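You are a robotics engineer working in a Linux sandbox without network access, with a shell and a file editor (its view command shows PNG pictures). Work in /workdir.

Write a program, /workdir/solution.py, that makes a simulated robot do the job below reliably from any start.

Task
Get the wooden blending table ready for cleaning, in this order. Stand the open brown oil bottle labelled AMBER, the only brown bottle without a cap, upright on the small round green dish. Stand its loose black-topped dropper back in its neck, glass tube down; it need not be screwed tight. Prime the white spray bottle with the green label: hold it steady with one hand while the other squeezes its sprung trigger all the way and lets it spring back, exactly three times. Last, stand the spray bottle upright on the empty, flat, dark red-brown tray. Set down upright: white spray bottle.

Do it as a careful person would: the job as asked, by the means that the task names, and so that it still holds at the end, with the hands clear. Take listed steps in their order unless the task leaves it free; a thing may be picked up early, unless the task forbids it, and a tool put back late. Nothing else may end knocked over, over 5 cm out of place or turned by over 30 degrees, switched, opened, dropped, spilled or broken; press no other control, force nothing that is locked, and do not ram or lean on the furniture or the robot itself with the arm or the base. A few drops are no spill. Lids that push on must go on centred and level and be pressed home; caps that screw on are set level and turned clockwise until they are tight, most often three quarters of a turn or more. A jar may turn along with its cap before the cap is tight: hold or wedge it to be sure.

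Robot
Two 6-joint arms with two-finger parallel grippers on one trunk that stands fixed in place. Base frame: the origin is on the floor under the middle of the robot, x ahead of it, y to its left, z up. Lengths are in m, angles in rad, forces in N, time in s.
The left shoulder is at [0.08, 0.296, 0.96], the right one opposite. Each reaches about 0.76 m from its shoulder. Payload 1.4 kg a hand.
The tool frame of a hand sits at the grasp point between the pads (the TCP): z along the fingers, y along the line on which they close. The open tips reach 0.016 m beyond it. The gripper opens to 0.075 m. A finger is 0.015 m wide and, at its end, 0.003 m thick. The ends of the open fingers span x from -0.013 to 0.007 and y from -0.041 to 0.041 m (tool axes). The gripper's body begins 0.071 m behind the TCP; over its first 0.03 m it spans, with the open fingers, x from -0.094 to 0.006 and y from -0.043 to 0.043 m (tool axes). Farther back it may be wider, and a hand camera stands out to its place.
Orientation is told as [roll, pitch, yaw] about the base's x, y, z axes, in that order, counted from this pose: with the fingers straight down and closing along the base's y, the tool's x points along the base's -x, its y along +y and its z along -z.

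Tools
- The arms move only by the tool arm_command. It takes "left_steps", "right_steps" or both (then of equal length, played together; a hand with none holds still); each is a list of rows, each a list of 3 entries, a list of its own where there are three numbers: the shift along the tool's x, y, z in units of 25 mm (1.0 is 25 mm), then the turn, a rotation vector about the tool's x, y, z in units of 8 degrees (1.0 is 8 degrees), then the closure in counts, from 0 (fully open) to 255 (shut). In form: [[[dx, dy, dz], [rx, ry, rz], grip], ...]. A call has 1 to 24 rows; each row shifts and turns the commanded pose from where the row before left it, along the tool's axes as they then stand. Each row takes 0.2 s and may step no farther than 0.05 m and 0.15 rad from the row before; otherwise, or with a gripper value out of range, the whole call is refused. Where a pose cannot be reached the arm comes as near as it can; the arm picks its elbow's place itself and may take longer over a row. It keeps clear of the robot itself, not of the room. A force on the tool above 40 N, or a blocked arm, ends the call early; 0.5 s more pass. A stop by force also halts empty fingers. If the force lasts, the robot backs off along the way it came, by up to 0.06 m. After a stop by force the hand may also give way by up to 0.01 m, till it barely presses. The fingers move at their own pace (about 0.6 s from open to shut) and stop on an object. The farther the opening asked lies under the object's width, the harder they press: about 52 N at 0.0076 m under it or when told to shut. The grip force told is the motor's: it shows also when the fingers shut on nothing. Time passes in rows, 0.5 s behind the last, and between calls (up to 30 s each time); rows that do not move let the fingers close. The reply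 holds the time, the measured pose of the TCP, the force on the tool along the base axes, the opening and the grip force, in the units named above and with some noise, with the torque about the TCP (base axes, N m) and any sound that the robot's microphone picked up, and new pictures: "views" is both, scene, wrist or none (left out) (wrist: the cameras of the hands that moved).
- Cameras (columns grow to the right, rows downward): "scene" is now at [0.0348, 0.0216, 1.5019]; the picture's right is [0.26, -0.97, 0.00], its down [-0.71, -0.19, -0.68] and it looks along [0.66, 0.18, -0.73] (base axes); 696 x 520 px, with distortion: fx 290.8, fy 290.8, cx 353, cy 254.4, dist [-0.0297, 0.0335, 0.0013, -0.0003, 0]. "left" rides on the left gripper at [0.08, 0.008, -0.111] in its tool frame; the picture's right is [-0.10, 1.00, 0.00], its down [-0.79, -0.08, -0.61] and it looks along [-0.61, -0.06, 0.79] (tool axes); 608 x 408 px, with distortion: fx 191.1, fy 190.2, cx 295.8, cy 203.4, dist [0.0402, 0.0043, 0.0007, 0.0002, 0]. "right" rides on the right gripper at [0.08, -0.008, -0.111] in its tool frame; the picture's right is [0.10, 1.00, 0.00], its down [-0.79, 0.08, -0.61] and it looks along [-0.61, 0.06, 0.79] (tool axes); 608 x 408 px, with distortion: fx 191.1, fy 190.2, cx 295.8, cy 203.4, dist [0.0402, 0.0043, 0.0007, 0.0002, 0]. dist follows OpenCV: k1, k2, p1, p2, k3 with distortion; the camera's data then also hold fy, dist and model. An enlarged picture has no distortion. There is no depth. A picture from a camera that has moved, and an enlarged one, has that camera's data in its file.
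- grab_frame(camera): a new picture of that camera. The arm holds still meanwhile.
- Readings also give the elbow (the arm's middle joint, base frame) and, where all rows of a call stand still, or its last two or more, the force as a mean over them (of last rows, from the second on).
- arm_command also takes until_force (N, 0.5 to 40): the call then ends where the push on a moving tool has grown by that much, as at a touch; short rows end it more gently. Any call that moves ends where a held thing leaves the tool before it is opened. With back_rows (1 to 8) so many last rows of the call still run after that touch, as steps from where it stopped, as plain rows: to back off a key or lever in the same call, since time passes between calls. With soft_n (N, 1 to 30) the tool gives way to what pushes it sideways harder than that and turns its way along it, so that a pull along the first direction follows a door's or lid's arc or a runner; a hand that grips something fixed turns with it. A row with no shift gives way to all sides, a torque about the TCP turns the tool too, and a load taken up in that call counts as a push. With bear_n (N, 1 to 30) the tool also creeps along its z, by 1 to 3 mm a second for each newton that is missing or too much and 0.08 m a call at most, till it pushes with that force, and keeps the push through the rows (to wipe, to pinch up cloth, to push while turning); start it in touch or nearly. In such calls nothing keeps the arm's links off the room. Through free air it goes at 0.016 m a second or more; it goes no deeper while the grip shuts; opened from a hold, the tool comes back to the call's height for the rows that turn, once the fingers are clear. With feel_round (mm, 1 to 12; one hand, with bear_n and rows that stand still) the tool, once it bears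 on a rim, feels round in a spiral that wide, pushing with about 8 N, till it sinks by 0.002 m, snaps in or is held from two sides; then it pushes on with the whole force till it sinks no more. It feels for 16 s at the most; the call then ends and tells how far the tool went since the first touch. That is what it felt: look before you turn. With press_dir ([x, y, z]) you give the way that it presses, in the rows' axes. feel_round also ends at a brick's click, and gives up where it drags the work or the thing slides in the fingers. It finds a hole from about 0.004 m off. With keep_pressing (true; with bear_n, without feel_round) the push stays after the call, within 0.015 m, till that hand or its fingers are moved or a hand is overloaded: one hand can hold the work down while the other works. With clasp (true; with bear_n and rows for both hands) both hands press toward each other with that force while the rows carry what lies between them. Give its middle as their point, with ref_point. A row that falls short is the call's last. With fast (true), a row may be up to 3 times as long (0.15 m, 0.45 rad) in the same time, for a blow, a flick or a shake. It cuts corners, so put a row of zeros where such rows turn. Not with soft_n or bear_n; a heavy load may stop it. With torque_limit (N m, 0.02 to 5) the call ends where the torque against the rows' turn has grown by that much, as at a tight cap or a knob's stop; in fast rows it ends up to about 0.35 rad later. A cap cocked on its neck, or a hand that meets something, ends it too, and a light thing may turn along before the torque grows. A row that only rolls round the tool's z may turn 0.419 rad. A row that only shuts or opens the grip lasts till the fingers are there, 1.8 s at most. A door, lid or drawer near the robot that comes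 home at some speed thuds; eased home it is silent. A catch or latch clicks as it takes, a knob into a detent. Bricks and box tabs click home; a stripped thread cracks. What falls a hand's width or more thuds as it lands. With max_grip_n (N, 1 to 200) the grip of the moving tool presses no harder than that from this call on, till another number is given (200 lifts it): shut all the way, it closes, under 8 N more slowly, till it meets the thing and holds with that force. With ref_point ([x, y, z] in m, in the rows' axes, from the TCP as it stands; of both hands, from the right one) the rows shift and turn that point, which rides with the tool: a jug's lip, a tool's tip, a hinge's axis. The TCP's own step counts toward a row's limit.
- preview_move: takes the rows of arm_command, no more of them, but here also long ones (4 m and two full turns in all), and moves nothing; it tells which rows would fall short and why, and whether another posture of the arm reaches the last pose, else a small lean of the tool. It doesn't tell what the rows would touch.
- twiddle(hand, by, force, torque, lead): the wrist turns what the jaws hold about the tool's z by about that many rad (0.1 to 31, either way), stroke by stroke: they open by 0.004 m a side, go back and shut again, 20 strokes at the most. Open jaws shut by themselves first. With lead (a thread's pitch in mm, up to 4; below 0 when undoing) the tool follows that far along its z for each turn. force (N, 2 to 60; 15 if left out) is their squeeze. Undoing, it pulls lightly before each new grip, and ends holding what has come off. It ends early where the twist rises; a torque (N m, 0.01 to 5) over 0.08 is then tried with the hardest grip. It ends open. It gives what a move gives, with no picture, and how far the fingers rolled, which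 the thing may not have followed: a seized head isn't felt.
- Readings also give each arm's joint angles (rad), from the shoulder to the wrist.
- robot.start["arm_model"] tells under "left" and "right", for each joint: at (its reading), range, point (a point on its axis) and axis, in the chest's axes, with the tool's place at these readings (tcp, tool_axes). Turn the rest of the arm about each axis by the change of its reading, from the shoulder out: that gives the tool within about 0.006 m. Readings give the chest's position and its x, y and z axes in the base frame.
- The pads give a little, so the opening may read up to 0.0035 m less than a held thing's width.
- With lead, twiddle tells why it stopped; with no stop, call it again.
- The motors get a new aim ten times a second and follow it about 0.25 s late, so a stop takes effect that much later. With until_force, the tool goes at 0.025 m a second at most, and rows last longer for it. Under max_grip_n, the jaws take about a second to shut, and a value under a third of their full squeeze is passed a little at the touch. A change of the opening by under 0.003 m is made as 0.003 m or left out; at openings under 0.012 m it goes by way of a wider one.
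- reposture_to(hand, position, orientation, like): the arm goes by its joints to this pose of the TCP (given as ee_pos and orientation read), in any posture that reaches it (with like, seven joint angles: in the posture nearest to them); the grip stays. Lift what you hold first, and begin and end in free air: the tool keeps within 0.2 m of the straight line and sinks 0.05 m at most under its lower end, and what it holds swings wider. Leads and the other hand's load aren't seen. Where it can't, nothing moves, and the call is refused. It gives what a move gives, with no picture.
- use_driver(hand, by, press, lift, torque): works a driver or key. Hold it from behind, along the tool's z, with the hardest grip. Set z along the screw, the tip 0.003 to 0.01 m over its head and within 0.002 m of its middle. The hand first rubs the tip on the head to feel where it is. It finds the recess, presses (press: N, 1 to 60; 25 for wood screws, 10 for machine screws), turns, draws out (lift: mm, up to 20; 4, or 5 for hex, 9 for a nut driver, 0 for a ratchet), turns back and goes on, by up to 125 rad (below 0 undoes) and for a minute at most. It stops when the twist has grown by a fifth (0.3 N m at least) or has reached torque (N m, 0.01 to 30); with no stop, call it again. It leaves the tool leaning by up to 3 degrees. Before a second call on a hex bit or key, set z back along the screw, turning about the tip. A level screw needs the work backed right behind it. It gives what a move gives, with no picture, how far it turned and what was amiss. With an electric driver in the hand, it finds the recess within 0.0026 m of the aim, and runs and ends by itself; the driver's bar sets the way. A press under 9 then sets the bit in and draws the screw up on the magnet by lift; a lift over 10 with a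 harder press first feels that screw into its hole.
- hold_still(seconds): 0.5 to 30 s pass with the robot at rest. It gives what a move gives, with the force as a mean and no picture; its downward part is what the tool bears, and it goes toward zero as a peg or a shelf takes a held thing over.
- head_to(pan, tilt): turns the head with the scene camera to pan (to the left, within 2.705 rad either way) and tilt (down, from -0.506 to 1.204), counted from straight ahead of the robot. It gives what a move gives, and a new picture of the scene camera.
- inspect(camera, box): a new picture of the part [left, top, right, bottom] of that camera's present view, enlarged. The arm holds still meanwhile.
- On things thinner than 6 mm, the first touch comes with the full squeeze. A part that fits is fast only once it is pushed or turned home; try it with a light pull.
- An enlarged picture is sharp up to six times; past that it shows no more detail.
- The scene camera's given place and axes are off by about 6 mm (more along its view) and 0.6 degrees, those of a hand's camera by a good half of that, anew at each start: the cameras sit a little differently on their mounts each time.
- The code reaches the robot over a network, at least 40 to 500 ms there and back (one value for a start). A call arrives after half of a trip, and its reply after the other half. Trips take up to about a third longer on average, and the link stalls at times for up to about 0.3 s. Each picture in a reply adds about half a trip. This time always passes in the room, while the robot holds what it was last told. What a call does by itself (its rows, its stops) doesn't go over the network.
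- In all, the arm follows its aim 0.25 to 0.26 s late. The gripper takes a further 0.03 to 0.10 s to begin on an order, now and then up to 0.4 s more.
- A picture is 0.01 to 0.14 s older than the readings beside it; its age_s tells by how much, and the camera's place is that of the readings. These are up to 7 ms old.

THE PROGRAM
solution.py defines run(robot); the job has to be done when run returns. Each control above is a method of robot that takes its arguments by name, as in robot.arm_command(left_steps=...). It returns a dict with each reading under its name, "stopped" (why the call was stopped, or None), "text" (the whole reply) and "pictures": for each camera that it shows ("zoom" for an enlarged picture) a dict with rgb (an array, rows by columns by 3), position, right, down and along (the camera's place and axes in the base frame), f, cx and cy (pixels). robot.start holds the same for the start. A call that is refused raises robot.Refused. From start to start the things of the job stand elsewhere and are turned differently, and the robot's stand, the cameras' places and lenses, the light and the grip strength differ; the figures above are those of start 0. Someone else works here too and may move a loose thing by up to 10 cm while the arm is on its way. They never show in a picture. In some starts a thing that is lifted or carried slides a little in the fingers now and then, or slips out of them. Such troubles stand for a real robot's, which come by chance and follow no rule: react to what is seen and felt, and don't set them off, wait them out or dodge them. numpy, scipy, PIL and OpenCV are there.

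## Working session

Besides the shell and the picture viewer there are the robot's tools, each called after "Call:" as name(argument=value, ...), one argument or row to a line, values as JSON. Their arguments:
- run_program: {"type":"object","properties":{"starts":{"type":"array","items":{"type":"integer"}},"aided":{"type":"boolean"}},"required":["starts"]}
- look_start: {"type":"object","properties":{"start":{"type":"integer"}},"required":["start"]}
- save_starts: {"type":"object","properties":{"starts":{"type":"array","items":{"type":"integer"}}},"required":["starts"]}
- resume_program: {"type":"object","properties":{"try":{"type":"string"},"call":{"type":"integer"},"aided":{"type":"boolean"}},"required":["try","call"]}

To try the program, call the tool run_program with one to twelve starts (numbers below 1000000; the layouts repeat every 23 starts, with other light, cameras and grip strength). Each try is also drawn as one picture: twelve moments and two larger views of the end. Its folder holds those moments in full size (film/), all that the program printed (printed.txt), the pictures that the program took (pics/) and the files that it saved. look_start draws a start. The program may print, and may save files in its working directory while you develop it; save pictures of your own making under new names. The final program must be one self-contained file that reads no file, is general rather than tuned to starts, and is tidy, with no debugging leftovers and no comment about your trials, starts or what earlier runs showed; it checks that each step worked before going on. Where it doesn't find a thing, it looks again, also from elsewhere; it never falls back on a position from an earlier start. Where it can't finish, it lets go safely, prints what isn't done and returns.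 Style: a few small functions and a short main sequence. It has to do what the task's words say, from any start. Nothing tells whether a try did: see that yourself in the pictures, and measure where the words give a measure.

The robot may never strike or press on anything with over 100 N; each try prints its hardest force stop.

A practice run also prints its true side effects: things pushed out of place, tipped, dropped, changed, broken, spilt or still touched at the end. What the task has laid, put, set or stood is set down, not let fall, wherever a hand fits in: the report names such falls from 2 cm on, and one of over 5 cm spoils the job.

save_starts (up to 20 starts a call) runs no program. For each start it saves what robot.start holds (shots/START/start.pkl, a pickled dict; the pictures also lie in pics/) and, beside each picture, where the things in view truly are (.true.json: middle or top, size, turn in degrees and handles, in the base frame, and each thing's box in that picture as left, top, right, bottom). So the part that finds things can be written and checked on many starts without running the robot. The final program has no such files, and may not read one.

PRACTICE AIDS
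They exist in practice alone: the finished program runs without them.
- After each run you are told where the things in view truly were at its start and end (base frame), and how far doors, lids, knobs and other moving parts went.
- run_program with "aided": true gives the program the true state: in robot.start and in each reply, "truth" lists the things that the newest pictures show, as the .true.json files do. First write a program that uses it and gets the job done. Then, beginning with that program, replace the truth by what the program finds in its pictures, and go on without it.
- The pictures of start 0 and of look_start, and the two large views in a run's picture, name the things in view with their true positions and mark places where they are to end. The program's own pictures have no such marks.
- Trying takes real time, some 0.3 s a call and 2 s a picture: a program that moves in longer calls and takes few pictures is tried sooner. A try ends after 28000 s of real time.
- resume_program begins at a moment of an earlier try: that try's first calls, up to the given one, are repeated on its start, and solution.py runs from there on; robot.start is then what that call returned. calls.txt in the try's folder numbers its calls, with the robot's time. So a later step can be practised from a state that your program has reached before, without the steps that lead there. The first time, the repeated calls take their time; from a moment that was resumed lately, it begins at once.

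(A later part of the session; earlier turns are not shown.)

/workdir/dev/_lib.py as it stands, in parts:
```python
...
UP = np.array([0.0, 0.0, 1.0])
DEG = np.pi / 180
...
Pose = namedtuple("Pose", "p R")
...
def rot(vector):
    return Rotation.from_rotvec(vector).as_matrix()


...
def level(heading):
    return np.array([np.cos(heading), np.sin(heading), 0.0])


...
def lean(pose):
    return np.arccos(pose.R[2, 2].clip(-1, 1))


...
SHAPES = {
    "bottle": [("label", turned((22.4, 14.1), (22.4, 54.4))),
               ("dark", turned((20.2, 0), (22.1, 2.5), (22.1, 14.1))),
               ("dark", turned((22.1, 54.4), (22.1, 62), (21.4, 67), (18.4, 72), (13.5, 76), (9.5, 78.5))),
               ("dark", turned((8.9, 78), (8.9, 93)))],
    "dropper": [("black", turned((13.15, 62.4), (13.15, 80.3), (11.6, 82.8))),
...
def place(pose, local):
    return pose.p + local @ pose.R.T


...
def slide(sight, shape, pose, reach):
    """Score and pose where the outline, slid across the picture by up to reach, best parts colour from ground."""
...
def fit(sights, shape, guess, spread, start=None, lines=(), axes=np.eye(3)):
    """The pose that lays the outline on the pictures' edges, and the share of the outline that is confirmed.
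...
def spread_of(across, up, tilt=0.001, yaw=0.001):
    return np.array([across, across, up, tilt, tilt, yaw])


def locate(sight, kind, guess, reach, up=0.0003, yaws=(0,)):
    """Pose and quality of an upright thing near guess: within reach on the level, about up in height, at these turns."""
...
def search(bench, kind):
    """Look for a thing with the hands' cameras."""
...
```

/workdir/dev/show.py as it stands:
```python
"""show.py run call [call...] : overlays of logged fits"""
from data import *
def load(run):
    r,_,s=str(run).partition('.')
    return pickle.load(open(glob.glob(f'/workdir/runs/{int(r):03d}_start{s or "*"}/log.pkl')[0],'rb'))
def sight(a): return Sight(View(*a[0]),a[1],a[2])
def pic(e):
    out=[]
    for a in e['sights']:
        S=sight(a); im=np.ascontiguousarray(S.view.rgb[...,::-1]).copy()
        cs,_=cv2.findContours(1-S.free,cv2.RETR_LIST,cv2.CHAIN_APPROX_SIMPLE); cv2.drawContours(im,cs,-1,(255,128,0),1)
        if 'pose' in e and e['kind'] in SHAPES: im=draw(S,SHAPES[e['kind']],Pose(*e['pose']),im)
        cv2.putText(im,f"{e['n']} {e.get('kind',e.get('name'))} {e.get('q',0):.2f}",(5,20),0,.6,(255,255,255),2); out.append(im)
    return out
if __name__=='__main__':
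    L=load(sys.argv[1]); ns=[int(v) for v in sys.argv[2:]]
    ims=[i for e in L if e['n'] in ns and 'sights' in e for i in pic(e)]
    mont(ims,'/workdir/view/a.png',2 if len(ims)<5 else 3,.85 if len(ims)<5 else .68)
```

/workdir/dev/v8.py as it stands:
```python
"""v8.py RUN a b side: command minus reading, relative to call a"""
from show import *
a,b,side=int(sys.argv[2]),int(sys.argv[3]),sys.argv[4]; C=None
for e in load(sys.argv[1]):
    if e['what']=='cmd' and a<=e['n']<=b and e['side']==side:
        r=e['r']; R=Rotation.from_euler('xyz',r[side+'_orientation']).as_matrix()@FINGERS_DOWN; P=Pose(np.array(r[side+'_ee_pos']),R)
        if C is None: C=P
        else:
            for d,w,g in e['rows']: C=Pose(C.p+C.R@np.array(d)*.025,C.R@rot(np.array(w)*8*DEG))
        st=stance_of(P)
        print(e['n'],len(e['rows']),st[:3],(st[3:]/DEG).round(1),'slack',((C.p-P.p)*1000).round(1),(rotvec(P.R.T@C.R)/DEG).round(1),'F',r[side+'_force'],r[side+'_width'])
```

Call:
run_program(
  starts=[44,45,46,47,49,50,51,52,53,54,55,56],
  aided=true,
)

```text
start 44: the program ran to its end; ended at 355 s after 319 calls; force stops 0; side effects: none; picture: runs/031_start44/film.png
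truly, at the start (base frame, m): dropper bottle middle [0.706, 0.112, 0.977], turned 135.0 degrees; card dish middle [0.394, 0.253, 0.935], turned -67.0 degrees; dropper cap middle [0.52, 0.35, 0.985], turned -90.0 degrees; trigger bottle of glass cleaner middle [0.548, 0.181, 1.065], turned 160.0 degrees; spray bottle trigger middle [0.583, 0.168, 1.155], turned to -0.0 degrees (shut 0.0, open 20.0); card tray middle [0.558, -0.221, 0.936], turned -111.0 degrees; dropper cap middle [0.662, 0.307, 1.004], turned -43.0 degrees; dropper bottle middle [0.662, 0.307, 0.977], turned -43.0 degrees; dropper cap middle [0.668, 0.356, 1.004], turned -133.0 degrees; dropper bottle middle [0.668, 0.356, 0.977], turned -133.0 degrees; dropper cap middle [0.668, 0.409, 1.004], turned 72.0 degrees; dropper bottle middle [0.668, 0.409, 0.977], turned 72.0 degrees; dropper cap middle [0.627, 0.551, 1.004], turned -126.0 degrees; dropper bottle middle [0.627, 0.551, 0.977], turned -126.0 degrees; dropper cap middle [0.723, 0.448, 1.004], turned 142.0 degrees; dropper cap middle [0.631, 0.605, 1.004], turned 167.0 degrees
truly, at the end (base frame, m): dropper bottle middle [0.403, 0.248, 0.981], turned 138.0 degrees; card dish middle [0.394, 0.253, 0.935], turned -67.0 degrees; dropper cap middle [0.403, 0.248, 1.01], turned -98.0 degrees; trigger bottle of glass cleaner middle [0.55, -0.222, 1.071], turned 69.0 degrees; spray bottle trigger middle [0.537, -0.256, 1.161], turned to -0.0 degrees (shut 0.0, open 20.0); card tray middle [0.558, -0.221, 0.936], turned -111.0 degrees
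truly, parts that move: spray bottle trigger turns from 0 (shut) to 20 (open) degrees: -0 at the start, -0 to 20 on the way, -0 at the end; balance power switch turns from -10 (shut) to 10 (open) degrees: -10 at the start, -10 to -10 on the way, -10 at the end
Done.

start 45: the program ran to its end; ended at 613 s after 396 calls; force stops 0; side effects: none; picture: runs/031_start45/film.png
truly, at the start (base frame, m): dropper bottle middle [0.697, 0.024, 0.977], turned 124.0 degrees; card dish middle [0.428, 0.092, 0.935], turned 83.0 degrees; dropper cap middle [0.57, 0.2, 0.985], turned -90.0 degrees; trigger bottle of glass cleaner middle [0.557, -0.021, 1.065], turned -171.0 degrees; card tray middle [0.477, -0.292, 0.936], turned -174.0 degrees; dropper bottle middle [0.677, 0.401, 0.977], turned -126.0 degrees; dropper cap middle [0.677, 0.401, 1.004], turned -126.0 degrees; dropper bottle middle [0.681, 0.455, 0.977], turned 167.0 degrees; dropper bottle middle [0.718, 0.259, 0.977], turned 72.0 degrees; dropper bottle middle [0.718, 0.206, 0.977], turned -133.0 degrees; dropper cap middle [0.681, 0.455, 1.004], turned 167.0 degrees; dropper cap middle [0.718, 0.259, 1.004], turned 72.0 degrees; dropper bottle middle [0.712, 0.157, 0.977], turned -43.0 degrees; dropper cap middle [0.718, 0.206, 1.004], turned -133.0 degrees
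truly, at the end (base frame, m): dropper bottle middle [0.434, 0.09, 0.981], turned 115.0 degrees; card dish middle [0.428, 0.092, 0.935], turned 83.0 degrees; dropper cap middle [0.434, 0.09, 1.01], turned -140.0 degrees; trigger bottle of glass cleaner middle [0.476, -0.29, 1.071], turned 172.0 degrees; spray bottle trigger middle [0.512, -0.296, 1.161], turned to -0.0 degrees (shut 0.0, open 20.0); card tray middle [0.477, -0.292, 0.936], turned -174.0 degrees
truly, parts that move: spray bottle trigger turns from 0 (shut) to 20 (open) degrees: -0 at the start, -0 to 20 on the way, -0 at the end
the right hand has lost its hold
Done.

start 46: the program ran to its end; ended at 332 s after 338 calls; force stops 0; side effects: none; picture: runs/031_start46/film.png
truly, at the start (base frame, m): dropper bottle middle [0.741, 0.193, 0.977], turned -72.0 degrees; card dish middle [0.442, 0.272, 0.935], turned -78.0 degrees; dropper cap middle [0.57, 0.4, 0.985], turned -90.0 degrees; trigger bottle of glass cleaner middle [0.501, 0.116, 1.065], turned -165.0 degrees; card tray middle [0.483, -0.057, 0.936], turned 99.0 degrees; dropper bottle middle [0.712, 0.357, 0.977], turned -43.0 degrees
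truly, at the end (base frame, m): dropper bottle middle [0.449, 0.273, 0.981], turned -72.0 degrees; card dish middle [0.442, 0.272, 0.935], turned -78.0 degrees; dropper cap middle [0.449, 0.273, 1.01], turned -110.0 degrees; trigger bottle of glass cleaner middle [0.469, -0.056, 1.071], turned -84.0 degrees; spray bottle trigger middle [0.465, -0.019, 1.161], turned to -0.0 degrees (shut 0.0, open 20.0); card tray middle [0.483, -0.057, 0.936], turned 99.0 degrees
truly, parts that move: spray bottle trigger turns from 0 (shut) to 20 (open) degrees: -0 at the start, -0 to 20 on the way, -0 at the end
Done.

start 47: the program ran to its end; ended at 415 s after 356 calls; force stops 0; side effects: none; picture: runs/031_start47/film.png
truly, at the start (base frame, m): dropper bottle middle [0.639, 0.292, 0.977], turned 92.0 degrees; card dish middle [0.507, 0.285, 0.935], turned 94.0 degrees; dropper cap middle [0.57, 0.4, 0.985], turned -90.0 degrees; trigger bottle of glass cleaner middle [0.588, 0.124, 1.065], turned -8.0 degrees; spray bottle trigger middle [0.551, 0.13, 1.155], turned to -0.0 degrees (shut 0.0, open 20.0); card tray middle [0.56, -0.098, 0.936], turned 35.0 degrees; dropper bottle middle [0.712, 0.357, 0.977], turned -43.0 degrees; dropper cap middle [0.712, 0.357, 1.004], turned -43.0 degrees; dropper bottle middle [0.718, 0.406, 0.977], turned -133.0 degrees; dropper cap middle [0.718, 0.406, 1.004], turned -133.0 degrees; dropper bottle middle [0.718, 0.459, 0.977], turned 72.0 degrees
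truly, at the end (base frame, m): dropper bottle middle [0.507, 0.286, 0.981], turned 82.0 degrees; card dish middle [0.507, 0.285, 0.935], turned 94.0 degrees; dropper cap middle [0.507, 0.286, 1.01], turned -78.0 degrees; trigger bottle of glass cleaner middle [0.553, -0.099, 1.071], turned 35.0 degrees; spray bottle trigger middle [0.523, -0.12, 1.161], turned to -0.0 degrees (shut 0.0, open 20.0); card tray middle [0.56, -0.098, 0.936], turned 35.0 degrees
truly, parts that move: spray bottle trigger turns from 0 (shut) to 20 (open) degrees: -0 at the start, -0 to 20 on the way, -0 at the end
Done.

start 49: the program ran to its end; ended at 396 s after 326 calls; force stops 0; side effects: none; picture: runs/031_start49/film.png
truly, at the start (base frame, m): dropper bottle middle [0.599, 0.249, 0.977], turned -165.0 degrees; card dish middle [0.517, 0.355, 0.935], turned -138.0 degrees; dropper cap middle [0.52, 0.45, 0.985], turned -90.0 degrees; trigger bottle of glass cleaner middle [0.409, 0.195, 1.065], turned 136.0 degrees; spray bottle trigger middle [0.435, 0.17, 1.155], turned to -0.0 degrees (shut 0.0, open 20.0); card tray middle [0.584, -0.074, 0.936], turned 96.0 degrees; dropper cap middle [0.662, 0.407, 1.004], turned -43.0 degrees; dropper bottle middle [0.662, 0.407, 0.977], turned -43.0 degrees; dropper cap middle [0.668, 0.456, 1.004], turned -133.0 degrees; dropper bottle middle [0.668, 0.456, 0.977], turned -133.0 degrees; dropper cap middle [0.668, 0.509, 1.004], turned 72.0 degrees; dropper bottle middle [0.668, 0.509, 0.977], turned 72.0 degrees
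truly, at the end (base frame, m): dropper bottle middle [0.52, 0.356, 0.981], turned -146.0 degrees; card dish middle [0.517, 0.355, 0.935], turned -138.0 degrees; dropper cap middle [0.52, 0.356, 1.01], turned -97.0 degrees; trigger bottle of glass cleaner middle [0.582, -0.078, 1.071], turned 94.0 degrees; spray bottle trigger middle [0.584, -0.114, 1.161], turned to -0.0 degrees (shut 0.0, open 20.0); card tray middle [0.584, -0.074, 0.936], turned 95.0 degrees; dropper cap middle [0.662, 0.407, 1.004], turned -43.0 degrees
truly, parts that move: spray bottle trigger turns from 0 (shut) to 20 (open) degrees: -0 at the start, -0 to 20 on the way, -0 at the end; balance power switch turns from -10 (shut) to 10 (open) degrees: -10 at the start, -10 to -10 on the way, -10 at the end
Done.

start 50: the program ran to its end; ended at 346 s after 324 calls; force stops 0; side effects: none; picture: runs/031_start50/film.png
truly, at the start (base frame, m): dropper bottle middle [0.683, 0.208, 0.977], turned -175.0 degrees; card dish middle [0.451, 0.244, 0.935], turned 49.0 degrees; dropper cap middle [0.57, 0.45, 0.985], turned -90.0 degrees; trigger bottle of glass cleaner middle [0.583, 0.142, 1.065], turned 7.0 degrees; spray bottle trigger middle [0.546, 0.137, 1.155], turned to -0.0 degrees (shut 0.0, open 20.0); card tray middle [0.521, -0.023, 0.936], turned -65.0 degrees; dropper bottle middle [0.712, 0.407, 0.977], turned -43.0 degrees
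truly, at the end (base frame, m): dropper bottle middle [0.456, 0.244, 0.981], turned 175.0 degrees; card dish middle [0.451, 0.244, 0.935], turned 49.0 degrees; dropper cap middle [0.456, 0.244, 1.01], turned -137.0 degrees; trigger bottle of glass cleaner middle [0.518, -0.021, 1.071], turned -60.0 degrees; spray bottle trigger middle [0.5, 0.01, 1.161], turned to -0.0 degrees (shut 0.0, open 20.0); card tray middle [0.521, -0.023, 0.936], turned -65.0 degrees
truly, parts that move: spray bottle trigger turns from 0 (shut) to 20 (open) degrees: -0 at the start, -0 to 20 on the way, -0 at the end
Done.

start 51: the program ran to its end; ended at 328 s after 318 calls; force stops 0; side effects: none; picture: runs/031_start51/film.png
truly, at the start (base frame, m): dropper bottle middle [0.686, 0.277, 0.977], turned -20.0 degrees; card dish middle [0.566, 0.356, 0.935], turned 63.0 degrees; dropper cap middle [0.57, 0.45, 0.985], turned -90.0 degrees; trigger bottle of glass cleaner middle [0.488, 0.178, 1.065], turned 176.0 degrees; spray bottle trigger middle [0.525, 0.175, 1.155], turned to -0.0 degrees (shut 0.0, open 20.0); card tray middle [0.616, -0.089, 0.936], turned -107.0 degrees; dropper bottle middle [0.712, 0.407, 0.977], turned -43.0 degrees
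truly, at the end (base frame, m): dropper bottle middle [0.571, 0.36, 0.981], turned -29.0 degrees; card dish middle [0.566, 0.356, 0.935], turned 64.0 degrees; dropper cap middle [0.571, 0.359, 1.01], turned -102.0 degrees; trigger bottle of glass cleaner middle [0.61, -0.089, 1.071], turned 82.0 degrees; spray bottle trigger middle [0.605, -0.125, 1.161], turned to -0.0 degrees (shut 0.0, open 20.0); card tray middle [0.616, -0.089, 0.936], turned -108.0 degrees
truly, parts that move: spray bottle trigger turns from 0 (shut) to 20 (open) degrees: -0 at the start, -0 to 20 on the way, -0 at the end; balance power switch turns from -10 (shut) to 10 (open) degrees: -10 at the start, -10 to -10 on the way, -10 at the end
Done.

start 52: the program ran to its end; ended at 242 s after 270 calls; force stops 0; side effects: none; picture: runs/031_start52/film.png
truly, at the start (base frame, m): dropper bottle middle [0.618, 0.122, 0.977], turned 52.0 degrees; card dish middle [0.511, 0.182, 0.935], turned 8.0 degrees; dropper cap middle [0.57, 0.3, 0.985], turned -90.0 degrees; trigger bottle of glass cleaner middle [0.464, 0.016, 1.065], turned 35.0 degrees; spray bottle trigger middle [0.434, -0.005, 1.155], turned to -0.0 degrees (shut 0.0, open 20.0); card tray middle [0.544, -0.254, 0.936], turned -139.0 degrees; dropper bottle middle [0.712, 0.257, 0.977], turned -43.0 degrees; dropper bottle middle [0.718, 0.306, 0.977], turned -133.0 degrees; dropper bottle middle [0.718, 0.359, 0.977], turned 72.0 degrees; dropper bottle middle [0.677, 0.501, 0.977], turned -126.0 degrees; dropper cap middle [0.712, 0.257, 1.004], turned -43.0 degrees; dropper cap middle [0.718, 0.306, 1.004], turned -133.0 degrees; dropper cap middle [0.718, 0.359, 1.004], turned 72.0 degrees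; blotter stand middle [0.74, -0.25, 0.95], turned -90.0 degrees; dropper cap middle [0.677, 0.501, 1.004], turned -126.0 degrees
truly, at the end (base frame, m): dropper bottle middle [0.511, 0.174, 0.981], turned 59.0 degrees; card dish middle [0.511, 0.182, 0.935], turned 8.0 degrees; dropper cap middle [0.511, 0.174, 1.01], turned -127.0 degrees; trigger bottle of glass cleaner middle [0.542, -0.254, 1.071], turned 42.0 degrees; spray bottle trigger middle [0.515, -0.279, 1.161], turned to -0.0 degrees (shut 0.0, open 20.0); card tray middle [0.544, -0.254, 0.936], turned -139.0 degrees
truly, parts that move: spray bottle trigger turns from 0 (shut) to 20 (open) degrees: -0 at the start, -0 to 20 on the way, -0 at the end; balance power switch turns from -10 (shut) to 10 (open) degrees: -10 at the start, -10 to -10 on the way, -10 at the end
Done.

start 53: the program ran to its end; ended at 358 s after 337 calls; force stops 0; side effects: none; picture: runs/031_start53/film.png
truly, at the start (base frame, m): dropper bottle middle [0.661, 0.189, 0.977], turned 40.0 degrees; card dish middle [0.518, 0.297, 0.935], turned -33.0 degrees; dropper cap middle [0.57, 0.4, 0.985], turned -90.0 degrees; trigger bottle of glass cleaner middle [0.462, 0.143, 1.065], turned -134.0 degrees; spray bottle trigger middle [0.487, 0.169, 1.155], turned to -0.0 degrees (shut 0.0, open 20.0); card tray middle [0.544, -0.174, 0.936], turned -124.0 degrees; dropper bottle middle [0.712, 0.357, 0.977], turned -43.0 degrees; dropper cap middle [0.712, 0.357, 1.004], turned -43.0 degrees; dropper bottle middle [0.718, 0.406, 0.977], turned -133.0 degrees; dropper cap middle [0.718, 0.406, 1.004], turned -133.0 degrees
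truly, at the end (base frame, m): dropper bottle middle [0.52, 0.297, 0.981], turned 40.0 degrees; card dish middle [0.518, 0.297, 0.935], turned -33.0 degrees; dropper cap middle [0.52, 0.297, 1.01], turned -90.0 degrees; trigger bottle of glass cleaner middle [0.543, -0.171, 1.071], turned -124.0 degrees; spray bottle trigger middle [0.564, -0.14, 1.161], turned to -0.0 degrees (shut 0.0, open 20.0); card tray middle [0.544, -0.174, 0.936], turned -124.0 degrees
truly, parts that move: spray bottle trigger turns from 0 (shut) to 20 (open) degrees: -0 at the start, -0 to 20 on the way, -0 at the end; balance power switch turns from -10 (shut) to 10 (open) degrees: -10 at the start, -10 to -10 on the way, -10 at the end
Done.

start 54: the program ran to its end; ended at 503 s after 396 calls; force stops 0; side effects: none; picture: runs/031_start54/film.png
truly, at the start (base frame, m): dropper bottle middle [0.694, -0.048, 0.977], turned -124.0 degrees; card dish middle [0.503, 0.049, 0.935], turned 104.0 degrees; dropper cap middle [0.57, 0.2, 0.985], turned -90.0 degrees; trigger bottle of glass cleaner middle [0.482, -0.095, 1.065], turned 168.0 degrees; card tray middle [0.497, -0.347, 0.936], turned 113.0 degrees; dropper bottle middle [0.677, 0.401, 0.977], turned -126.0 degrees; dropper cap middle [0.677, 0.401, 1.004], turned -126.0 degrees; dropper bottle middle [0.681, 0.455, 0.977], turned 167.0 degrees; dropper bottle middle [0.718, 0.259, 0.977], turned 72.0 degrees; dropper cap middle [0.681, 0.455, 1.004], turned 167.0 degrees; dropper bottle middle [0.718, 0.206, 0.977], turned -133.0 degrees; dropper cap middle [0.718, 0.259, 1.004], turned 72.0 degrees; dropper bottle middle [0.712, 0.157, 0.977], turned -43.0 degrees; dropper cap middle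 [0.718, 0.206, 1.004], turned -133.0 degrees
truly, at the end (base frame, m): dropper bottle middle [0.501, 0.053, 0.981], turned -107.0 degrees; card dish middle [0.503, 0.049, 0.935], turned 104.0 degrees; dropper cap middle [0.501, 0.053, 1.01], turned -142.0 degrees; trigger bottle of glass cleaner middle [0.476, -0.348, 1.071], turned 113.0 degrees; spray bottle trigger middle [0.49, -0.381, 1.161], turned to -0.0 degrees (shut 0.0, open 20.0); card tray middle [0.497, -0.347, 0.936], turned 113.0 degrees
truly, parts that move: spray bottle trigger turns from 0 (shut) to 20 (open) degrees: -0 at the start, -0 to 20 on the way, -0 at the end
Done.

start 55: the program ran to its end; ended at 415 s after 405 calls; force stops 0; side effects: none; picture: runs/031_start55/film.png
truly, at the start (base frame, m): dropper bottle middle [0.673, 0.177, 0.977], turned -136.0 degrees; card dish middle [0.418, 0.333, 0.935], turned -137.0 degrees; dropper cap middle [0.52, 0.4, 0.985], turned -90.0 degrees; trigger bottle of glass cleaner middle [0.466, 0.123, 1.065], turned 32.0 degrees; spray bottle trigger middle [0.435, 0.103, 1.155], turned to -0.0 degrees (shut 0.0, open 20.0); card tray middle [0.554, -0.151, 0.936], turned -171.0 degrees; dropper cap middle [0.662, 0.357, 1.004], turned -43.0 degrees; dropper bottle middle [0.662, 0.357, 0.977], turned -43.0 degrees; dropper cap middle [0.668, 0.406, 1.004], turned -133.0 degrees; dropper bottle middle [0.668, 0.406, 0.977], turned -133.0 degrees; dropper cap middle [0.668, 0.459, 1.004], turned 72.0 degrees; dropper bottle middle [0.668, 0.459, 0.977], turned 72.0 degrees; dropper cap middle [0.627, 0.601, 1.004], turned -126.0 degrees; dropper bottle middle [0.627, 0.601, 0.977], turned -126.0 degrees
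truly, at the end (base frame, m): dropper bottle middle [0.418, 0.334, 0.981], turned -127.0 degrees; card dish middle [0.418, 0.333, 0.935], turned -137.0 degrees; dropper cap middle [0.418, 0.334, 1.01], turned -95.0 degrees; trigger bottle of glass cleaner middle [0.547, -0.152, 1.071], turned 9.0 degrees; spray bottle trigger middle [0.511, -0.158, 1.161], turned to -0.0 degrees (shut 0.0, open 20.0); card tray middle [0.554, -0.151, 0.936], turned -171.0 degrees
truly, parts that move: spray bottle trigger turns from 0 (shut) to 20 (open) degrees: -0 at the start, -0 to 20 on the way, -0 at the end; balance power switch turns from -10 (shut) to 10 (open) degrees: -10 at the start, -10 to -10 on the way, -10 at the end
the left hand did not get to the bottle
the left hand has lost its hold
the left hand did not get to the bottle
Done.

start 56: the program ran to its end; ended at 304 s after 292 calls; force stops 0; side effects: none; picture: runs/031_start56/film.png
truly, at the start (base frame, m): dropper bottle middle [0.636, 0.187, 0.977], turned -33.0 degrees; card dish middle [0.431, 0.185, 0.935], turned -167.0 degrees; dropper cap middle [0.57, 0.3, 0.985], turned -90.0 degrees; trigger bottle of glass cleaner middle [0.433, 0.012, 1.065], turned 35.0 degrees; spray bottle trigger middle [0.403, -0.009, 1.155], turned to -0.0 degrees (shut 0.0, open 20.0); card tray middle [0.609, -0.127, 0.936], turned 57.0 degrees; dropper bottle middle [0.677, 0.501, 0.977], turned -126.0 degrees; dropper cap middle [0.677, 0.501, 1.004], turned -126.0 degrees; dropper bottle middle [0.718, 0.359, 0.977], turned 72.0 degrees; dropper bottle middle [0.681, 0.555, 0.977], turned 167.0 degrees; dropper bottle middle [0.718, 0.306, 0.977], turned -133.0 degrees; dropper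 bottle middle [0.712, 0.257, 0.977], turned -43.0 degrees; blotter stand middle [0.74, -0.25, 0.95], turned -90.0 degrees; dropper cap middle [0.718, 0.359, 1.004], turned 72.0 degrees
truly, at the end (base frame, m): dropper bottle middle [0.434, 0.182, 0.981], turned -58.0 degrees; card dish middle [0.431, 0.185, 0.935], turned -167.0 degrees; dropper cap middle [0.434, 0.182, 1.01], turned -95.0 degrees; trigger bottle of glass cleaner middle [0.61, -0.13, 1.071], turned 58.0 degrees; spray bottle trigger middle [0.59, -0.161, 1.161], turned to -0.0 degrees (shut 0.0, open 20.0); card tray middle [0.609, -0.127, 0.936], turned 57.0 degrees
truly, parts that move: spray bottle trigger turns from 0 (shut) to 20 (open) degrees: -0 at the start, -0 to 20 on the way, -0 at the end
the spray bottle is not in the middle of the tray
Done.
```

```bash
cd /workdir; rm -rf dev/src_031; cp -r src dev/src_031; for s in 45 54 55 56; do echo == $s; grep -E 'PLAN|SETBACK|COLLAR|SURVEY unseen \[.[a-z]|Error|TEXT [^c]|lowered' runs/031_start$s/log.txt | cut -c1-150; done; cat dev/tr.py
```

```text
== 45
#12 t10 SURVEY unseen ['bottle'] gone ['bottle'] fallen [] edge 0.38 clutter 27
#26 t25 SURVEY unseen ['bottle'] gone ['bottle'] fallen [] edge 0.385 clutter 27
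#26 t25 PLAN spray -> None right z0.187 p0 h54->-0 [ 0.552 -0.016] [ 0.605 -0.18 ]
#82 t122 lowered to [-1.8  0.6 -0. ]
#92 t137 PLAN bottle -> dish left z0.056 p20 h340->330 [0.695 0.029] [0.426 0.097]
#138 t212 lowered to [ 5.2 -2.   0. ]
#148 t225 PLAN dropper -> bottle left z0.076 p30 h10->-30 [0.567 0.205] [0.433 0.095]
#216 t318 COLLAR True true [ 0.  0. 29.] 0 0
#225 t331 PLAN spray -> None right z0.187 p0 h15->15 [ 0.603 -0.181] [ 0.57 -0.15]
#265 t396 SETBACK the right hand has lost its hold
#265 t396 lowered to [-2.5 15.3  1. ]
#329 t503 PLAN spray -> tray right z0.187 p0 h-18->21 [ 0.566 -0.155] [ 0.473 -0.284]
#384 t594 lowered to [1.6 1.5 0. ]
== 54
#20 t18 PLAN spray -> None right z0.187 p0 h33->-0 [ 0.479 -0.089] [ 0.605 -0.24 ]
#67 t84 lowered to [-0.4  2.2  0. ]
#77 t98 PLAN bottle -> dish right z0.056 p20 h20->40 [ 0.695 -0.04 ] [0.504 0.055]
#119 t151 lowered to [0.8 0.3 0. ]
#128 t161 PLAN dropper -> bottle left z0.076 p35 h10->-40 [0.571 0.203] [0.506 0.055]
#196 t234 COLLAR False true [ 0.  0. 38.] 16 0
#209 t249 COLLAR True true [ 0.  0. 29.] 0 0
#218 t260 PLAN spray -> None right z0.187 p0 h15->0 [ 0.608 -0.234] [ 0.52 -0.18]
#268 t328 lowered to [-6.1  4.7 -0. ]
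#330 t417 PLAN spray -> tray right z0.187 p0 h2->-7 [ 0.499 -0.187] [ 0.497 -0.34 ]
#384 t487 lowered to [-4.6  5.3 -0. ]
== 55
#12 t8 SURVEY unseen ['bottle'] gone ['bottle'] fallen [] edge 0.335 clutter 17
#26 t14 SURVEY unseen ['bottle'] gone ['bottle'] fallen [] edge 0.34 clutter 18
#26 t14 PLAN spray -> None right z0.065 p20 h32->15 [0.469 0.125] [ 0.41 -0.21]
#87 t81 lowered to [-2.3  0.1 -0. ]
#97 t91 PLAN bottle -> dish left z0.056 p30 h0->-0 [0.674 0.177] [0.421 0.331]
#114 t114 SETBACK the left hand did not get to the bottle
#124 t127 PLAN bottle -> dish left z0.056 p30 h0->10 [0.677 0.177] [0.422 0.331]
#140 t151 TEXT None stopped in row 2 (left hand): the held thing left the tool; the commanded pose is now the measured one
#140 t151 SETBACK the left hand has lost its hold
#149 t161 PLAN bottle -> dish left z0.056 p30 h0->10 [0.678 0.179] [0.42  0.332]
#164 t179 SETBACK the left hand did not get to the bottle
#174 t191 PLAN bottle -> dish left z0.056 p30 h0->10 [0.676 0.177] [0.42 0.33]
#224 t237 lowered to [-2.5  1.2  0. ]
#233 t244 PLAN dropper -> bottle left z0.076 p45 h0->-10 [0.519 0.396] [0.419 0.332]
#291 t292 COLLAR True true [ 0.  0. 29.] 0 0
#353 t359 PLAN spray -> tray right z0.065 p20 h13->9 [ 0.404 -0.21 ] [ 0.552 -0.147]
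#393 t401 lowered to [-4.  -1.2  0. ]
== 56
#19 t16 PLAN bottle -> dish left z0.056 p35 h10->-20 [0.644 0.189] [0.439 0.187]
#59 t58 lowered to [ 2.8 -0.5  0. ]
#69 t70 PLAN dropper -> bottle left z0.076 p35 h10->-20 [0.577 0.301] [0.445 0.187]
#127 t125 COLLAR False true [ 0.  0. 38.] 16 0
#142 t139 COLLAR True true [ 0.  0. 29.] 0 0
#200 t205 PLAN spray -> tray right z0.065 p20 h34->57 [0.445 0.015] [ 0.616 -0.123]
#250 t261 lowered to [-4.5 -2.1 -0. ]
#252 t261 SETBACK the spray bottle is not in the middle of the tray
#281 t291 lowered to [-0. -0.  0.]
"""tr.py RUN.S kind: changes of the true pose"""
from show import *
L=load(sys.argv[1]); last=None
for e in L:
    T=e.get('truth',{}).get(sys.argv[2])
    if T:
        t=min(T,key=lambda t:t['centre'][0]+abs(t['centre'][2]-1)*0) if last is None else min(T,key=lambda t:np.linalg.norm(np.array(t['centre'])-last[:3]))
        v=np.r_[t['centre'],t['yaw']/1000,t['tilt']/1000]
        if last is None or np.abs(v-last).max()>.002: print(e['n'],v[:3],t['yaw'],t['tilt']); last=v
```

```bash
cd /workdir/dev; grep -E '^#(10[4-9]|11[0-4]|13[0-9]|140|15[5-9]|16[0-4]|18[0-9]|19[0-2]) ' ../runs/031_start55/log.txt | cut -c1-150; python v8.py 31.55 104 114 left; python tr.py 31.55 bottle | head -12
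```

```text
#110 t109   locate bottle q0.55 -guess [-2.   1.6 -0.5] -true [-0.7  1.1 -1. ] lean 0.0/0
#114 t114 SETBACK the left hand did not get to the bottle
#130 t139   locate bottle q0.66 -guess [-2.1 -2.7  1.5] -true [ 1.6 -2.4  1. ] lean 0.0/0
#130 t139 HAND left shift [14.4  1.7 -5.1] turn [-0.7  3.3  1.8]
#135 t144   locate bottle q0.55 -guess [-0.   2.2 -1.4] -true [ 3.7  2.5 -1.9] lean 0.0/0
#137 t148 shut left 0.0451 15.1 shift [14.5 -0.5 -3.7] turn [-0.4  3.7  1.7]
#140 t151 TEXT None stopped in row 2 (left hand): the held thing left the tool; the commanded pose is now the measured one
#140 t151 SETBACK the left hand has lost its hold
#155 t170   locate bottle q0.66 -guess [ 1.7 -3.3  2.7] -true [ 3.5 -2.7  2.2] lean 0.0/0
#155 t170 HAND left shift [11.7  2.6 -6.4] turn [-0.6  3.1  1.7]
#161 t176   locate bottle q0.53 -guess [-0.6  3.  -2.4] -true [ 1.2  3.5 -2.9] lean 0.0/0
#164 t179 SETBACK the left hand did not get to the bottle
#180 t201   locate bottle q0.62 -guess [3.1 0.6 1.3] -true [ 3.5 -0.4  0.8] lean 0.0/0
#180 t201 HAND left shift [ 9.2 -1.  -5. ] turn [-0.4  3.2  1.9]
#185 t206   locate bottle q0.57 -guess [-1.6  0.7 -1.4] -true [-1.2 -0.3 -1.9] lean 0.0/0
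#190 t213 shut left 0.0448 15.8 shift [10.8 -1.7 -3.6] turn [-0.4  3.7  1.8]
104 2 [0.6   0.173 1.041] [ 0.3 27.7] slack [0. 0. 0.] [0. 0. 0.] F [10.2, -3.2, 3.2] 0.0751
105 2 [0.597 0.172 1.054] [ 0.2 26.4] slack [-1.3  1.2 -3. ] [-0.2  0.3  0.1] F [3.7, -0.5, 1.2] 0.0751
106 10 [0.663 0.172 1.008] [ 0.6 25.9] slack [  4.8   3.8 -10.6] [-0.2  1.1  0.6] F [-10.5, 2.2, -1.1] 0.0751
107 1 [0.671 0.174 1.004] [ 0.3 26.2] slack [  3.4   3.3 -13.4] [-0.3  1.6  0.8] F [-10.2, 2.1, -2.7] 0.0751
108 1 [0.671 0.173 1.001] [ 0.3 26.6] slack [  2.6   4.  -13.5] [-0.5  1.7  0.9] F [-11.3, 2.9, -2.7] 0.0751
111 1 [0.671 0.176 1.002] [ 0.4 26.6] slack [  0.1   4.1 -12.8] [-0.5  1.3  0.6] F [-0.3, 0.4, 0.0] 0.0751
112 1 [0.668 0.177 0.992] [ 0.4 27.3] slack [ 0.4  3.7 -2.6] [-0.4  0.3  0.2] F [8.7, -2.3, 0.2] 0.0751
113 2 [0.668 0.175 0.994] [ 0.4 27.2] slack [1.4 4.5 5.2] [-0.3 -0.6 -0.1] F [7.3, -0.9, -0.2] 0.0751
114 2 [0.668 0.176 0.988] [ 0.5 26.9] slack [0.8 3.9 1.2] [-0.2 -0.3  0.1] F [6.2, -1.9, 0.4] 0.0751
4 [0.673 0.177 0.977] -136.0 0
145 [0.676 0.178 0.977] -137.0 0
197 [0.676 0.18  1.008] -137.0 0
200 [0.615 0.228 0.99 ] -135.0 2
205 [0.552 0.272 1.01 ] -132.0 1
208 [0.486 0.306 1.006] -130.0 1
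210 [0.418 0.331 1.007] -127.0 0
220 [0.419 0.333 0.994] -127.0 1
229 [0.417 0.334 0.981] -127.0 0
```

```bash
cd /workdir/dev; grep -E '^#(25[0-9]|26[0-9]) ' ../runs/031_start45/log.txt | cut -c1-150; python v8.py 31.45 258 268 right; python tr.py 31.45 spray | sed -n 8,30p; grep -E '^#(37[0-9]|38[0-9]|39[0-9]) ' ../runs/031_start54/log.txt | cut -c1-150;  python tr.py 31.54 spray | tail -22
```

```text
#254 t376   locate spray q0.32 -guess [ 2.5  3.1 -0. ] -true [-6.   9.8 -3.4] lean 0.9/6 yaw -45/-47
#254 t376   fit spray q0.68 -guess [-1.1  7.3  2.6] -true [-10.5   8.   -1. ] lean 2.5/6 yaw -46/-47
#254 t376   fit spray q0.68 -guess [-1.1  7.4  2.3] -true [-9.7  7.7 -1.3] lean 2.8/6 yaw -47/-47
#257 t380   locate spray q0.62 -guess [-2.3  1.   0. ] -true [-10.7   8.7  -0.3] lean 3.5/6 yaw -45/-46
#257 t380   fit spray q0.70 -guess [-2.6  1.   0. ] -true [-10.3   8.6  -0.3] lean 3.5/6 yaw -45/-46
#257 t380   fit spray q0.68 -guess [-2.1  1.1 -2.2] -true [-4.4  6.7 -2.8] lean 5.0/6 yaw -45/-46
#263 t388   locate spray q0.67 -guess [ 3.8 -1.6 -0.1] -true [-7.3  7.2 -0.6] lean 0.3/1 yaw -45/-46
#263 t388   fit spray q0.71 -guess [ 5.2 -2.  -1.6] -true [-4.9  6.4 -2.2] lean 0.4/1 yaw -45/-46
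#263 t388   fit spray q0.71 -guess [ 5.2 -2.  -1.6] -true [-4.8  6.4 -2.2] lean 0.4/1 yaw -45/-46
#263 t388 lower from [-1.6 -1.8 19.2]
#265 t396 SETBACK the right hand has lost its hold
#265 t396 lowered to [-2.5 15.3  1. ]
258 4 [ 0.586 -0.159  1.136] [16.4 -1.5] slack [0. 0. 0.] [0. 0. 0.] F [4.5, 1.9, -5.6] 0.0355
259 1 [ 0.587 -0.159  1.138] [16. -2.] slack [ 1.3  0.8 -6.8] [ 0.2  0.6 -0.3] F [0.9, 0.2, -4.5] 0.0355
260 1 [ 0.588 -0.158  1.135] [15.6 -1.9] slack [  0.9   0.6 -10.1] [ 0.1  1.2 -0.4] F [2.2, -0.8, -2.6] 0.0355
261 1 [ 0.589 -0.159  1.131] [15.5 -1.5] slack [ 0.4  1.  -9.5] [ 0.   1.3 -0. ] F [-2.3, -1.6, -6.7] 0.0355
264 3 [ 0.589 -0.158  1.119] [16.  -1.5] slack [ -2.5   0.4 -10.5] [0.2 0.9 0.2] F [-0.5, 0.0, -5.1] 0.0355
265 20 [ 0.588 -0.15   1.112] [16.9 -2.5] slack [ -23.6   -5.4 -104.6] [-1.6 17.6  0.3] F [-4.2, -1.2, 0.0] 0.0312
266 1 [ 0.588 -0.15   1.113] [16.6 -2.5] slack [ -23.5   -5.5 -104.8] [-1.9 17.6  0. ] F [-0.3, -0.1, 0.5] 0.0562
267 10 [ 0.505 -0.175  1.106] [16.9 -2.3] slack [-27.2  -5.8 -70.8] [-0.6 17.4  1. ] F [2.6, 2.0, 1.5] 0.0562
268 14 [ 0.242 -0.405  1.145] [-29.   40.1] slack [ 1.6  3.7 21.3] [ 7.5 12.5 -9.1] F [0.7, 1.5, -2.5] 0.0562
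88 [ 0.61  -0.189  1.065] 135.0 0
254 [ 0.613 -0.187  1.108] 133.0 6
257 [ 0.576 -0.146  1.117] 134.0 6
263 [ 0.581 -0.16   1.082] 134.0 1
270 [ 0.572 -0.164  1.065] 131.0 0
325 [ 0.574 -0.163  1.065] 132.0 0
358 [ 0.574 -0.161  1.109] 152.0 1
361 [ 0.537 -0.212  1.104] 165.0 5
364 [ 0.512 -0.257  1.106] 179.0 8
366 [ 0.481 -0.288  1.123] -168.0 7
375 [ 0.481 -0.291  1.087] 173.0 2
382 [ 0.478 -0.293  1.089] 171.0 1
386 [ 0.478 -0.291  1.072] 172.0 1
392 [ 0.476 -0.29   1.071] 172.0 0
#375 t475   locate spray q0.14 -guess [-11.5  -7.2   0. ] -true [-9.7  3.4 -7.5] lean 1.3/8 yaw -68/-62
#375 t475   fit spray q0.27 -guess [-11.2 -11.6  -2.9] -true [ -2.3   4.9 -10.8] lean 4.1/8 yaw -64/-62
#375 t475   fit spray q0.37 -guess [ -8.1 -15.5  -7.4] -true [  3.7   4.7 -15.6] lean 6.1/8 yaw -62/-62
#375 t475 REL est [  2.5  -1.4 154. ] err [ 1.5  3.6 -7. ]
#382 t481   locate spray q0.17 -guess [-10.5  -7.5   0. ] -true [-10.    1.7  -8.5] lean 0.2/9 yaw -65/-61
#382 t481   fit spray q0.20 -guess [-12.9  -7.9   2.2] -true [-7.1  3.4 -6.5] lean 2.5/9 yaw -61/-61
#382 t481   fit spray q0.28 -guess [ -6.7 -14.   -6.7] -true [  3.    2.8 -15.7] lean 5.1/9 yaw -63/-61
#382 t481 REL est [ -1.8   1.3 151. ] err [ 0.2  2.3 -8. ]
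#382 t481 lower from [-2.1  1.6 18. ]
#384 t487 lowered to [-4.6  5.3 -0. ]
#386 t487   locate spray q0.17 -guess [-15.   -7.7   0. ] -true [-12.4   2.9  -5.2] lean 0.9/10 yaw -63/-61
#386 t487   fit spray q0.22 -guess [-15.3  -9.2  -0.8] -true [-6.9  3.5 -6.1] lean 3.2/10 yaw -61/-61
#386 t487   fit spray q0.32 -guess [-13.3 -11.   -3.9] -true [-2.4  5.5 -9.5] lean 4.7/10 yaw -63/-61
#392 t500   locate spray q0.71 -guess [-14.4  -1.6  -0. ] -true [ 6.9  6.1 -2.5] lean 0.1/0 yaw -68/-67
#393 t500   locate dropper q0.64 -guess [6.9 0.5 0. ] -true [ 6.8  3.8 -0.9] lean 0.0/0
#394 t500   locate bottle q0.51 -guess [7.  0.5 0. ] -true [ 6.7  3.7 -0.3] lean 0.0/0
#395 t500   locate dish q0.98 -guess [6.8 0.4 0. ] -true [5.5 3.7 0.2] lean 0.0/0
#396 t500   locate tray q0.86 -guess [ 6.  -1.5  0.1] -true [ 6.3  5.4 -0.4] lean 0.1/0 yaw 113/-67
#396 t500 SURVEY unseen [] gone [] fallen [] edge 0.39 clutter 25
4 [ 0.482 -0.095  1.065] 168.0 0
51 [ 0.488 -0.093  1.108] 173.0 4
54 [ 0.528 -0.139  1.108] 163.0 4
57 [ 0.578 -0.196  1.1  ] 150.0 4
60 [ 0.612 -0.247  1.107] 140.0 3
65 [ 0.611 -0.251  1.084] 133.0 0
73 [ 0.607 -0.243  1.065] 135.0 0
248 [ 0.608 -0.232  1.072] 95.0 10
255 [ 0.562 -0.225  1.106] 88.0 9
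258 [ 0.521 -0.194  1.118] 80.0 6
265 [ 0.521 -0.19   1.084] 122.0 7
273 [ 0.5   -0.195  1.065] 122.0 0
357 [ 0.495 -0.183  1.077] 90.0 14
364 [ 0.498 -0.277  1.116] 84.0 14
366 [ 0.492 -0.347  1.116] 80.0 15
375 [ 0.498 -0.352  1.097] 118.0 8
382 [ 0.495 -0.348  1.095] 119.0 9
386 [ 0.493 -0.348  1.074] 119.0 10
392 [ 0.476 -0.348  1.071] 113.0 0
```

```bash
cd /workdir; grep -E '^#(34[3-9]|35[0-9]|36[0-9]) ' runs/031_start54/log.txt | cut -c1-150; cd dev; python v8.py 31.54 345 358 right; cat > w2.py <<'E'
import re,glob,sys
for f in sorted(glob.glob('/workdir/runs/0[23]*/log.txt')):
    r=int(f.split('/')[-2][:3])
    if r<int(sys.argv[1]): continue
    last=None; plan=''
    for l in open(f):
        if 'PLAN' in l: plan=' '.join(l.split()[3:10])
        if 'fit spray' in l: last=l
        if 'lower from' in l and plan.startswith('spray') and last:
            m=re.search(r'q([\d.]+).*lean ([\d.]+)/(\d+) yaw (\S+)',last)
            if float(m[1])<.58 or int(m[3])>3: print(f.split('/')[-2],l.split()[0],plan,m.groups())
            else: print('.',end='')
E
python w2.py 26
```

```text
#357 t451   locate spray q0.33 -guess [-46.2  32.9  -0. ] -true [-42.9  28.8  31.7] lean 0.8/14 yaw -73/-90
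#357 t451   fit spray q0.55 -guess [-35.5  31.9 -11.7] -true [-30.1  22.7  19.9] lean 2.4/14 yaw -80/-90
#357 t451   fit spray q0.79 -guess [-26.3  30.4 -23. ] -true [-17.9  16.7   8.3] lean 4.6/14 yaw -90/-90
#364 t460   locate spray q0.34 -guess [-18.3 -12.4   0. ] -true [-11.5   8.9  -7.5] lean 7.2/14 yaw -103/-96
#364 t460   fit spray q0.62 -guess [-26.5 -22.4   4.8] -true [-9.6 13.2 -2.2] lean 5.2/14 yaw -101/-96
#364 t460   fit spray q0.74 -guess [-30.3 -22.2   8.6] -true [-11.6  15.7   1.5] lean 5.8/14 yaw -101/-96
#366 t463   locate tray q0.80 -guess [ 0.  -0.2 -0. ] -true [ 0.3  6.7 -0.5] lean 0.1/0 yaw 113/-67
#368 t463   locate spray q0.45 -guess [-3.8  2.9  0. ] -true [-3.1 11.1 -7.9] lean 6.1/15 yaw -107/-100
#368 t463   fit spray q0.62 -guess [-9.   5.3  6. ] -true [-8. 16. -2.] lean 6.2/15 yaw -105/-100
#368 t463   fit spray q0.62 -guess [-9.1  5.3  6.1] -true [-7.5 15.9 -2. ] lean 6.5/15 yaw -105/-100
#368 t463 REL est [ -4.    2.3 172.4] err [ 1.   2.3 -7.6]
345 2 [ 0.507 -0.194  1.106] [1.8 3.4] slack [0. 0. 0.] [0. 0. 0.] F [0.4, 1.4, -4.5] 0.0314
346 2 [ 0.508 -0.194  1.106] [1.8 3.4] slack [0.2 0.7 9.6] [ 0.1 -1.9  0.4] F [1.7, 1.1, -3.0] 0.0314
347 1 [ 0.507 -0.193  1.107] [1.7 3.4] slack [ 1.1  0.2 18.8] [ 0.  -3.7  0.9] F [1.0, -0.1, -8.5] 0.0314
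348 2 [ 0.507 -0.193  1.107] [1.7 3.4] slack [ 2.  -0.5 27.8] [ 0.  -5.5  1.4] F [1.6, 0.1, -3.2] 0.0314
349 1 [ 0.507 -0.193  1.107] [1.7 3. ] slack [ 2.9 -1.1 36.6] [ 0.  -7.   1.9] F [3.3, 0.8, -2.0] 0.0314
350 1 [ 0.507 -0.194  1.107] [1.7 2.9] slack [ 3.4 -1.  45.1] [ 0.  -8.4  2.6] F [-2.8, -1.2, -7.2] 0.0314
351 1 [ 0.507 -0.195  1.108] [1.7 3. ] slack [ 3.8  0.1 53.1] [-0.  -9.8  3.2] F [0.7, 1.7, -5.7] 0.0314
352 1 [ 0.508 -0.195  1.109] [1.5 2.6] slack [ 3.6  1.7 59.6] [ -0.2 -10.8   3.7] F [-1.2, 0.9, -6.7] 0.0314
353 1 [ 0.508 -0.194  1.113] [1.6 1.8] slack [ 3.1  1.8 61.8] [ -0.3 -11.1   3.9] F [-0.6, -0.6, -10.9] 0.0314
354 4 [ 0.512 -0.192  1.148] [1.4 0.8] slack [ 1.3  1.4 62.2] [ -0.5 -10.3   4. ] F [-1.1, 0.4, -11.8] 0.0347
355 1 [ 0.507 -0.193  1.151] [1.8 1.4] slack [ 1.3  0.5 59.9] [ -0.4 -10.1   4. ] F [0.2, -1.3, -14.2] 0.0347
358 2 [ 0.508 -0.193  1.166] [1.8 0.9] slack [ 1.3  1.  56.7] [-0.4 -9.6  3.9] F [-0.2, 0.9, -10.9] 0.0347
..........................................................031_start54 #265 spray -> None right z0.187 p0 h15->0 ('0.51', '6.1', '7', '-59/-58')
031_start54 #382 spray -> tray right z0.187 p0 h2->-7 ('0.28', '5.1', '9', '-63/-61')
....
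```

```bash
cd /workdir/dev; cat > w3.py <<'E'
"""refit the held spray with variants"""
from show import *
import time
shape=SHAPES['spray']; E=[]
def cur(close,g,reach):
    seen=locate(close,'spray',g,reach)[0]
    for _ in range(2): seen,q=fit([close],shape,g,spread_of(.03,.03,.03,.2),seen)
    return seen,q
def loose(close,g,reach,t=.1,n=4):
    seen=locate(close,'spray',g,reach)[0]
    for _ in range(n): seen,q=fit([close],shape,g,spread_of(.03,.03,t,.3),seen)
    return seen,q
def multi(close,g,reach,t=.1):
    out=[]
    for a in [0*UP]+[.15*level(h) for h in np.arange(4)*np.pi/2]:
        R=rot(a)@g.R; h=Pose(place(g,.187*UP)-R@(.187*UP),R)
        seen=slide(close,shape,h,reach)[1]
        for _ in range(3): seen,q=fit([close],shape,g,spread_of(.03,.03,t,.3),seen)
        out.append((seen,q))
    return max(out,key=lambda o:o[1])
for r in sys.argv[1:]:
    L=load(r)
    for i,e in enumerate(L):
        if e['what']=='locate' and e['kind']=='spray' and L[i+1]['what']=='fit' and L[i+1]['n']==e['n'] and e['guess'][0][2]>.932:
            close=sight(e['sights'][0]); g=Pose(*e['guess']); t=e['truth']['spray'][0]
            res=[cur(close,g,e['reach']),loose(close,g,e['reach'],.06,3),loose(close,g,e['reach']),multi(close,g,e['reach'])]
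            row=[t['tilt']]+[lean(P)/DEG for P,q in res]; E.append(row+[q for P,q in res])
            if t['tilt']>5 or max(abs(np.array(row)-row[0]))>3: print(r,e['n'],'true',t['tilt'],*[f'| {lean(P)/DEG:4.1f} q{q:.2f}' for P,q in res],flush=True)
E=np.array(E); d=E[:,1:5]-E[:,:1]; print(len(E),'rms',np.sqrt((d[E[:,0]<4]**2).mean(0)),'tilted',np.sqrt((d[E[:,0]>=4]**2).mean(0)),'q',E[:,5:].mean(0))
E
time python w3.py 31.54 31.45 31.46 31.56 31.44 31.47
```

```text
31.54 248 true 10 |  4.2 q0.77 |  7.7 q0.86 |  8.5 q0.88 |  8.5 q0.88
31.54 255 true 9 |  5.6 q0.88 |  5.5 q0.87 |  5.5 q0.88 |  5.5 q0.88
31.54 258 true 6 |  5.3 q0.41 |  5.3 q0.41 |  5.3 q0.40 |  9.8 q0.47
31.54 265 true 7 |  6.1 q0.51 |  6.1 q0.84 |  6.2 q0.84 |  6.2 q0.84
31.54 357 true 14 |  4.6 q0.79 |  9.4 q0.93 | 11.4 q0.96 | 11.5 q0.97
31.54 364 true 14 |  5.8 q0.74 |  7.0 q0.76 |  7.5 q0.78 |  8.1 q0.80
31.54 368 true 15 |  6.5 q0.62 |  6.3 q0.60 |  6.2 q0.60 | 10.4 q0.71
31.54 375 true 8 |  6.1 q0.37 |  6.5 q0.57 |  7.8 q0.59 |  7.4 q0.59
31.54 382 true 9 |  5.1 q0.28 |  6.6 q0.41 |  6.4 q0.45 |  8.4 q0.60
31.54 386 true 10 |  4.7 q0.32 |  7.1 q0.46 |  8.3 q0.60 |  8.8 q0.61
31.45 61 true 6 |  5.4 q0.72 |  5.5 q0.72 |  5.5 q0.72 |  5.5 q0.72
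31.45 254 true 6 |  2.8 q0.68 |  5.8 q0.67 |  6.0 q0.67 |  6.0 q0.67
31.45 257 true 6 |  5.0 q0.68 |  5.7 q0.68 |  5.8 q0.68 |  3.3 q0.70
31.45 364 true 8 |  6.8 q0.77 |  6.4 q0.78 |  6.3 q0.78 |  6.3 q0.78
31.45 368 true 7 |  6.6 q0.80 |  6.6 q0.80 |  6.6 q0.80 |  6.6 q0.80
31.46 62 true 1 |  2.2 q0.76 |  3.5 q0.76 |  4.0 q0.77 |  4.0 q0.77
31.46 290 true 1 |  1.6 q0.34 |  1.4 q0.35 |  3.2 q0.37 | 10.1 q0.54
31.56 228 true 12 | 11.6 q0.86 | 12.0 q0.87 | 12.1 q0.87 | 12.1 q0.87
31.56 235 true 12 | 12.1 q0.91 | 12.1 q0.91 | 12.1 q0.91 | 12.1 q0.91
31.56 238 true 9 |  8.4 q0.87 |  8.4 q0.87 |  8.4 q0.87 |  8.4 q0.87
31.56 242 true 7 |  7.2 q0.82 |  7.2 q0.83 |  7.2 q0.83 |  7.2 q0.83
31.56 271 true 10 |  9.6 q0.80 |  9.5 q0.81 |  9.5 q0.81 |  9.5 q0.81
31.44 295 true 4 |  6.1 q0.72 |  6.8 q0.72 |  7.0 q0.73 |  7.0 q0.73
31.47 288 true 1 |  0.3 q0.75 |  0.2 q0.75 |  0.2 q0.75 |  7.4 q0.77
31.47 334 true 7 |  6.3 q0.81 |  6.3 q0.81 |  6.3 q0.81 |  6.3 q0.81
31.47 338 true 6 |  5.7 q0.82 |  5.7 q0.82 |  5.7 q0.82 |  5.7 q0.82
86 rms [0.865 0.943 1.114 1.925] tilted [2.98  2.264 2.106 1.771] q [0.762 0.774 0.778 0.786]
real	4m3.534s
user	3m59.562s
sys	0m0.630s
```

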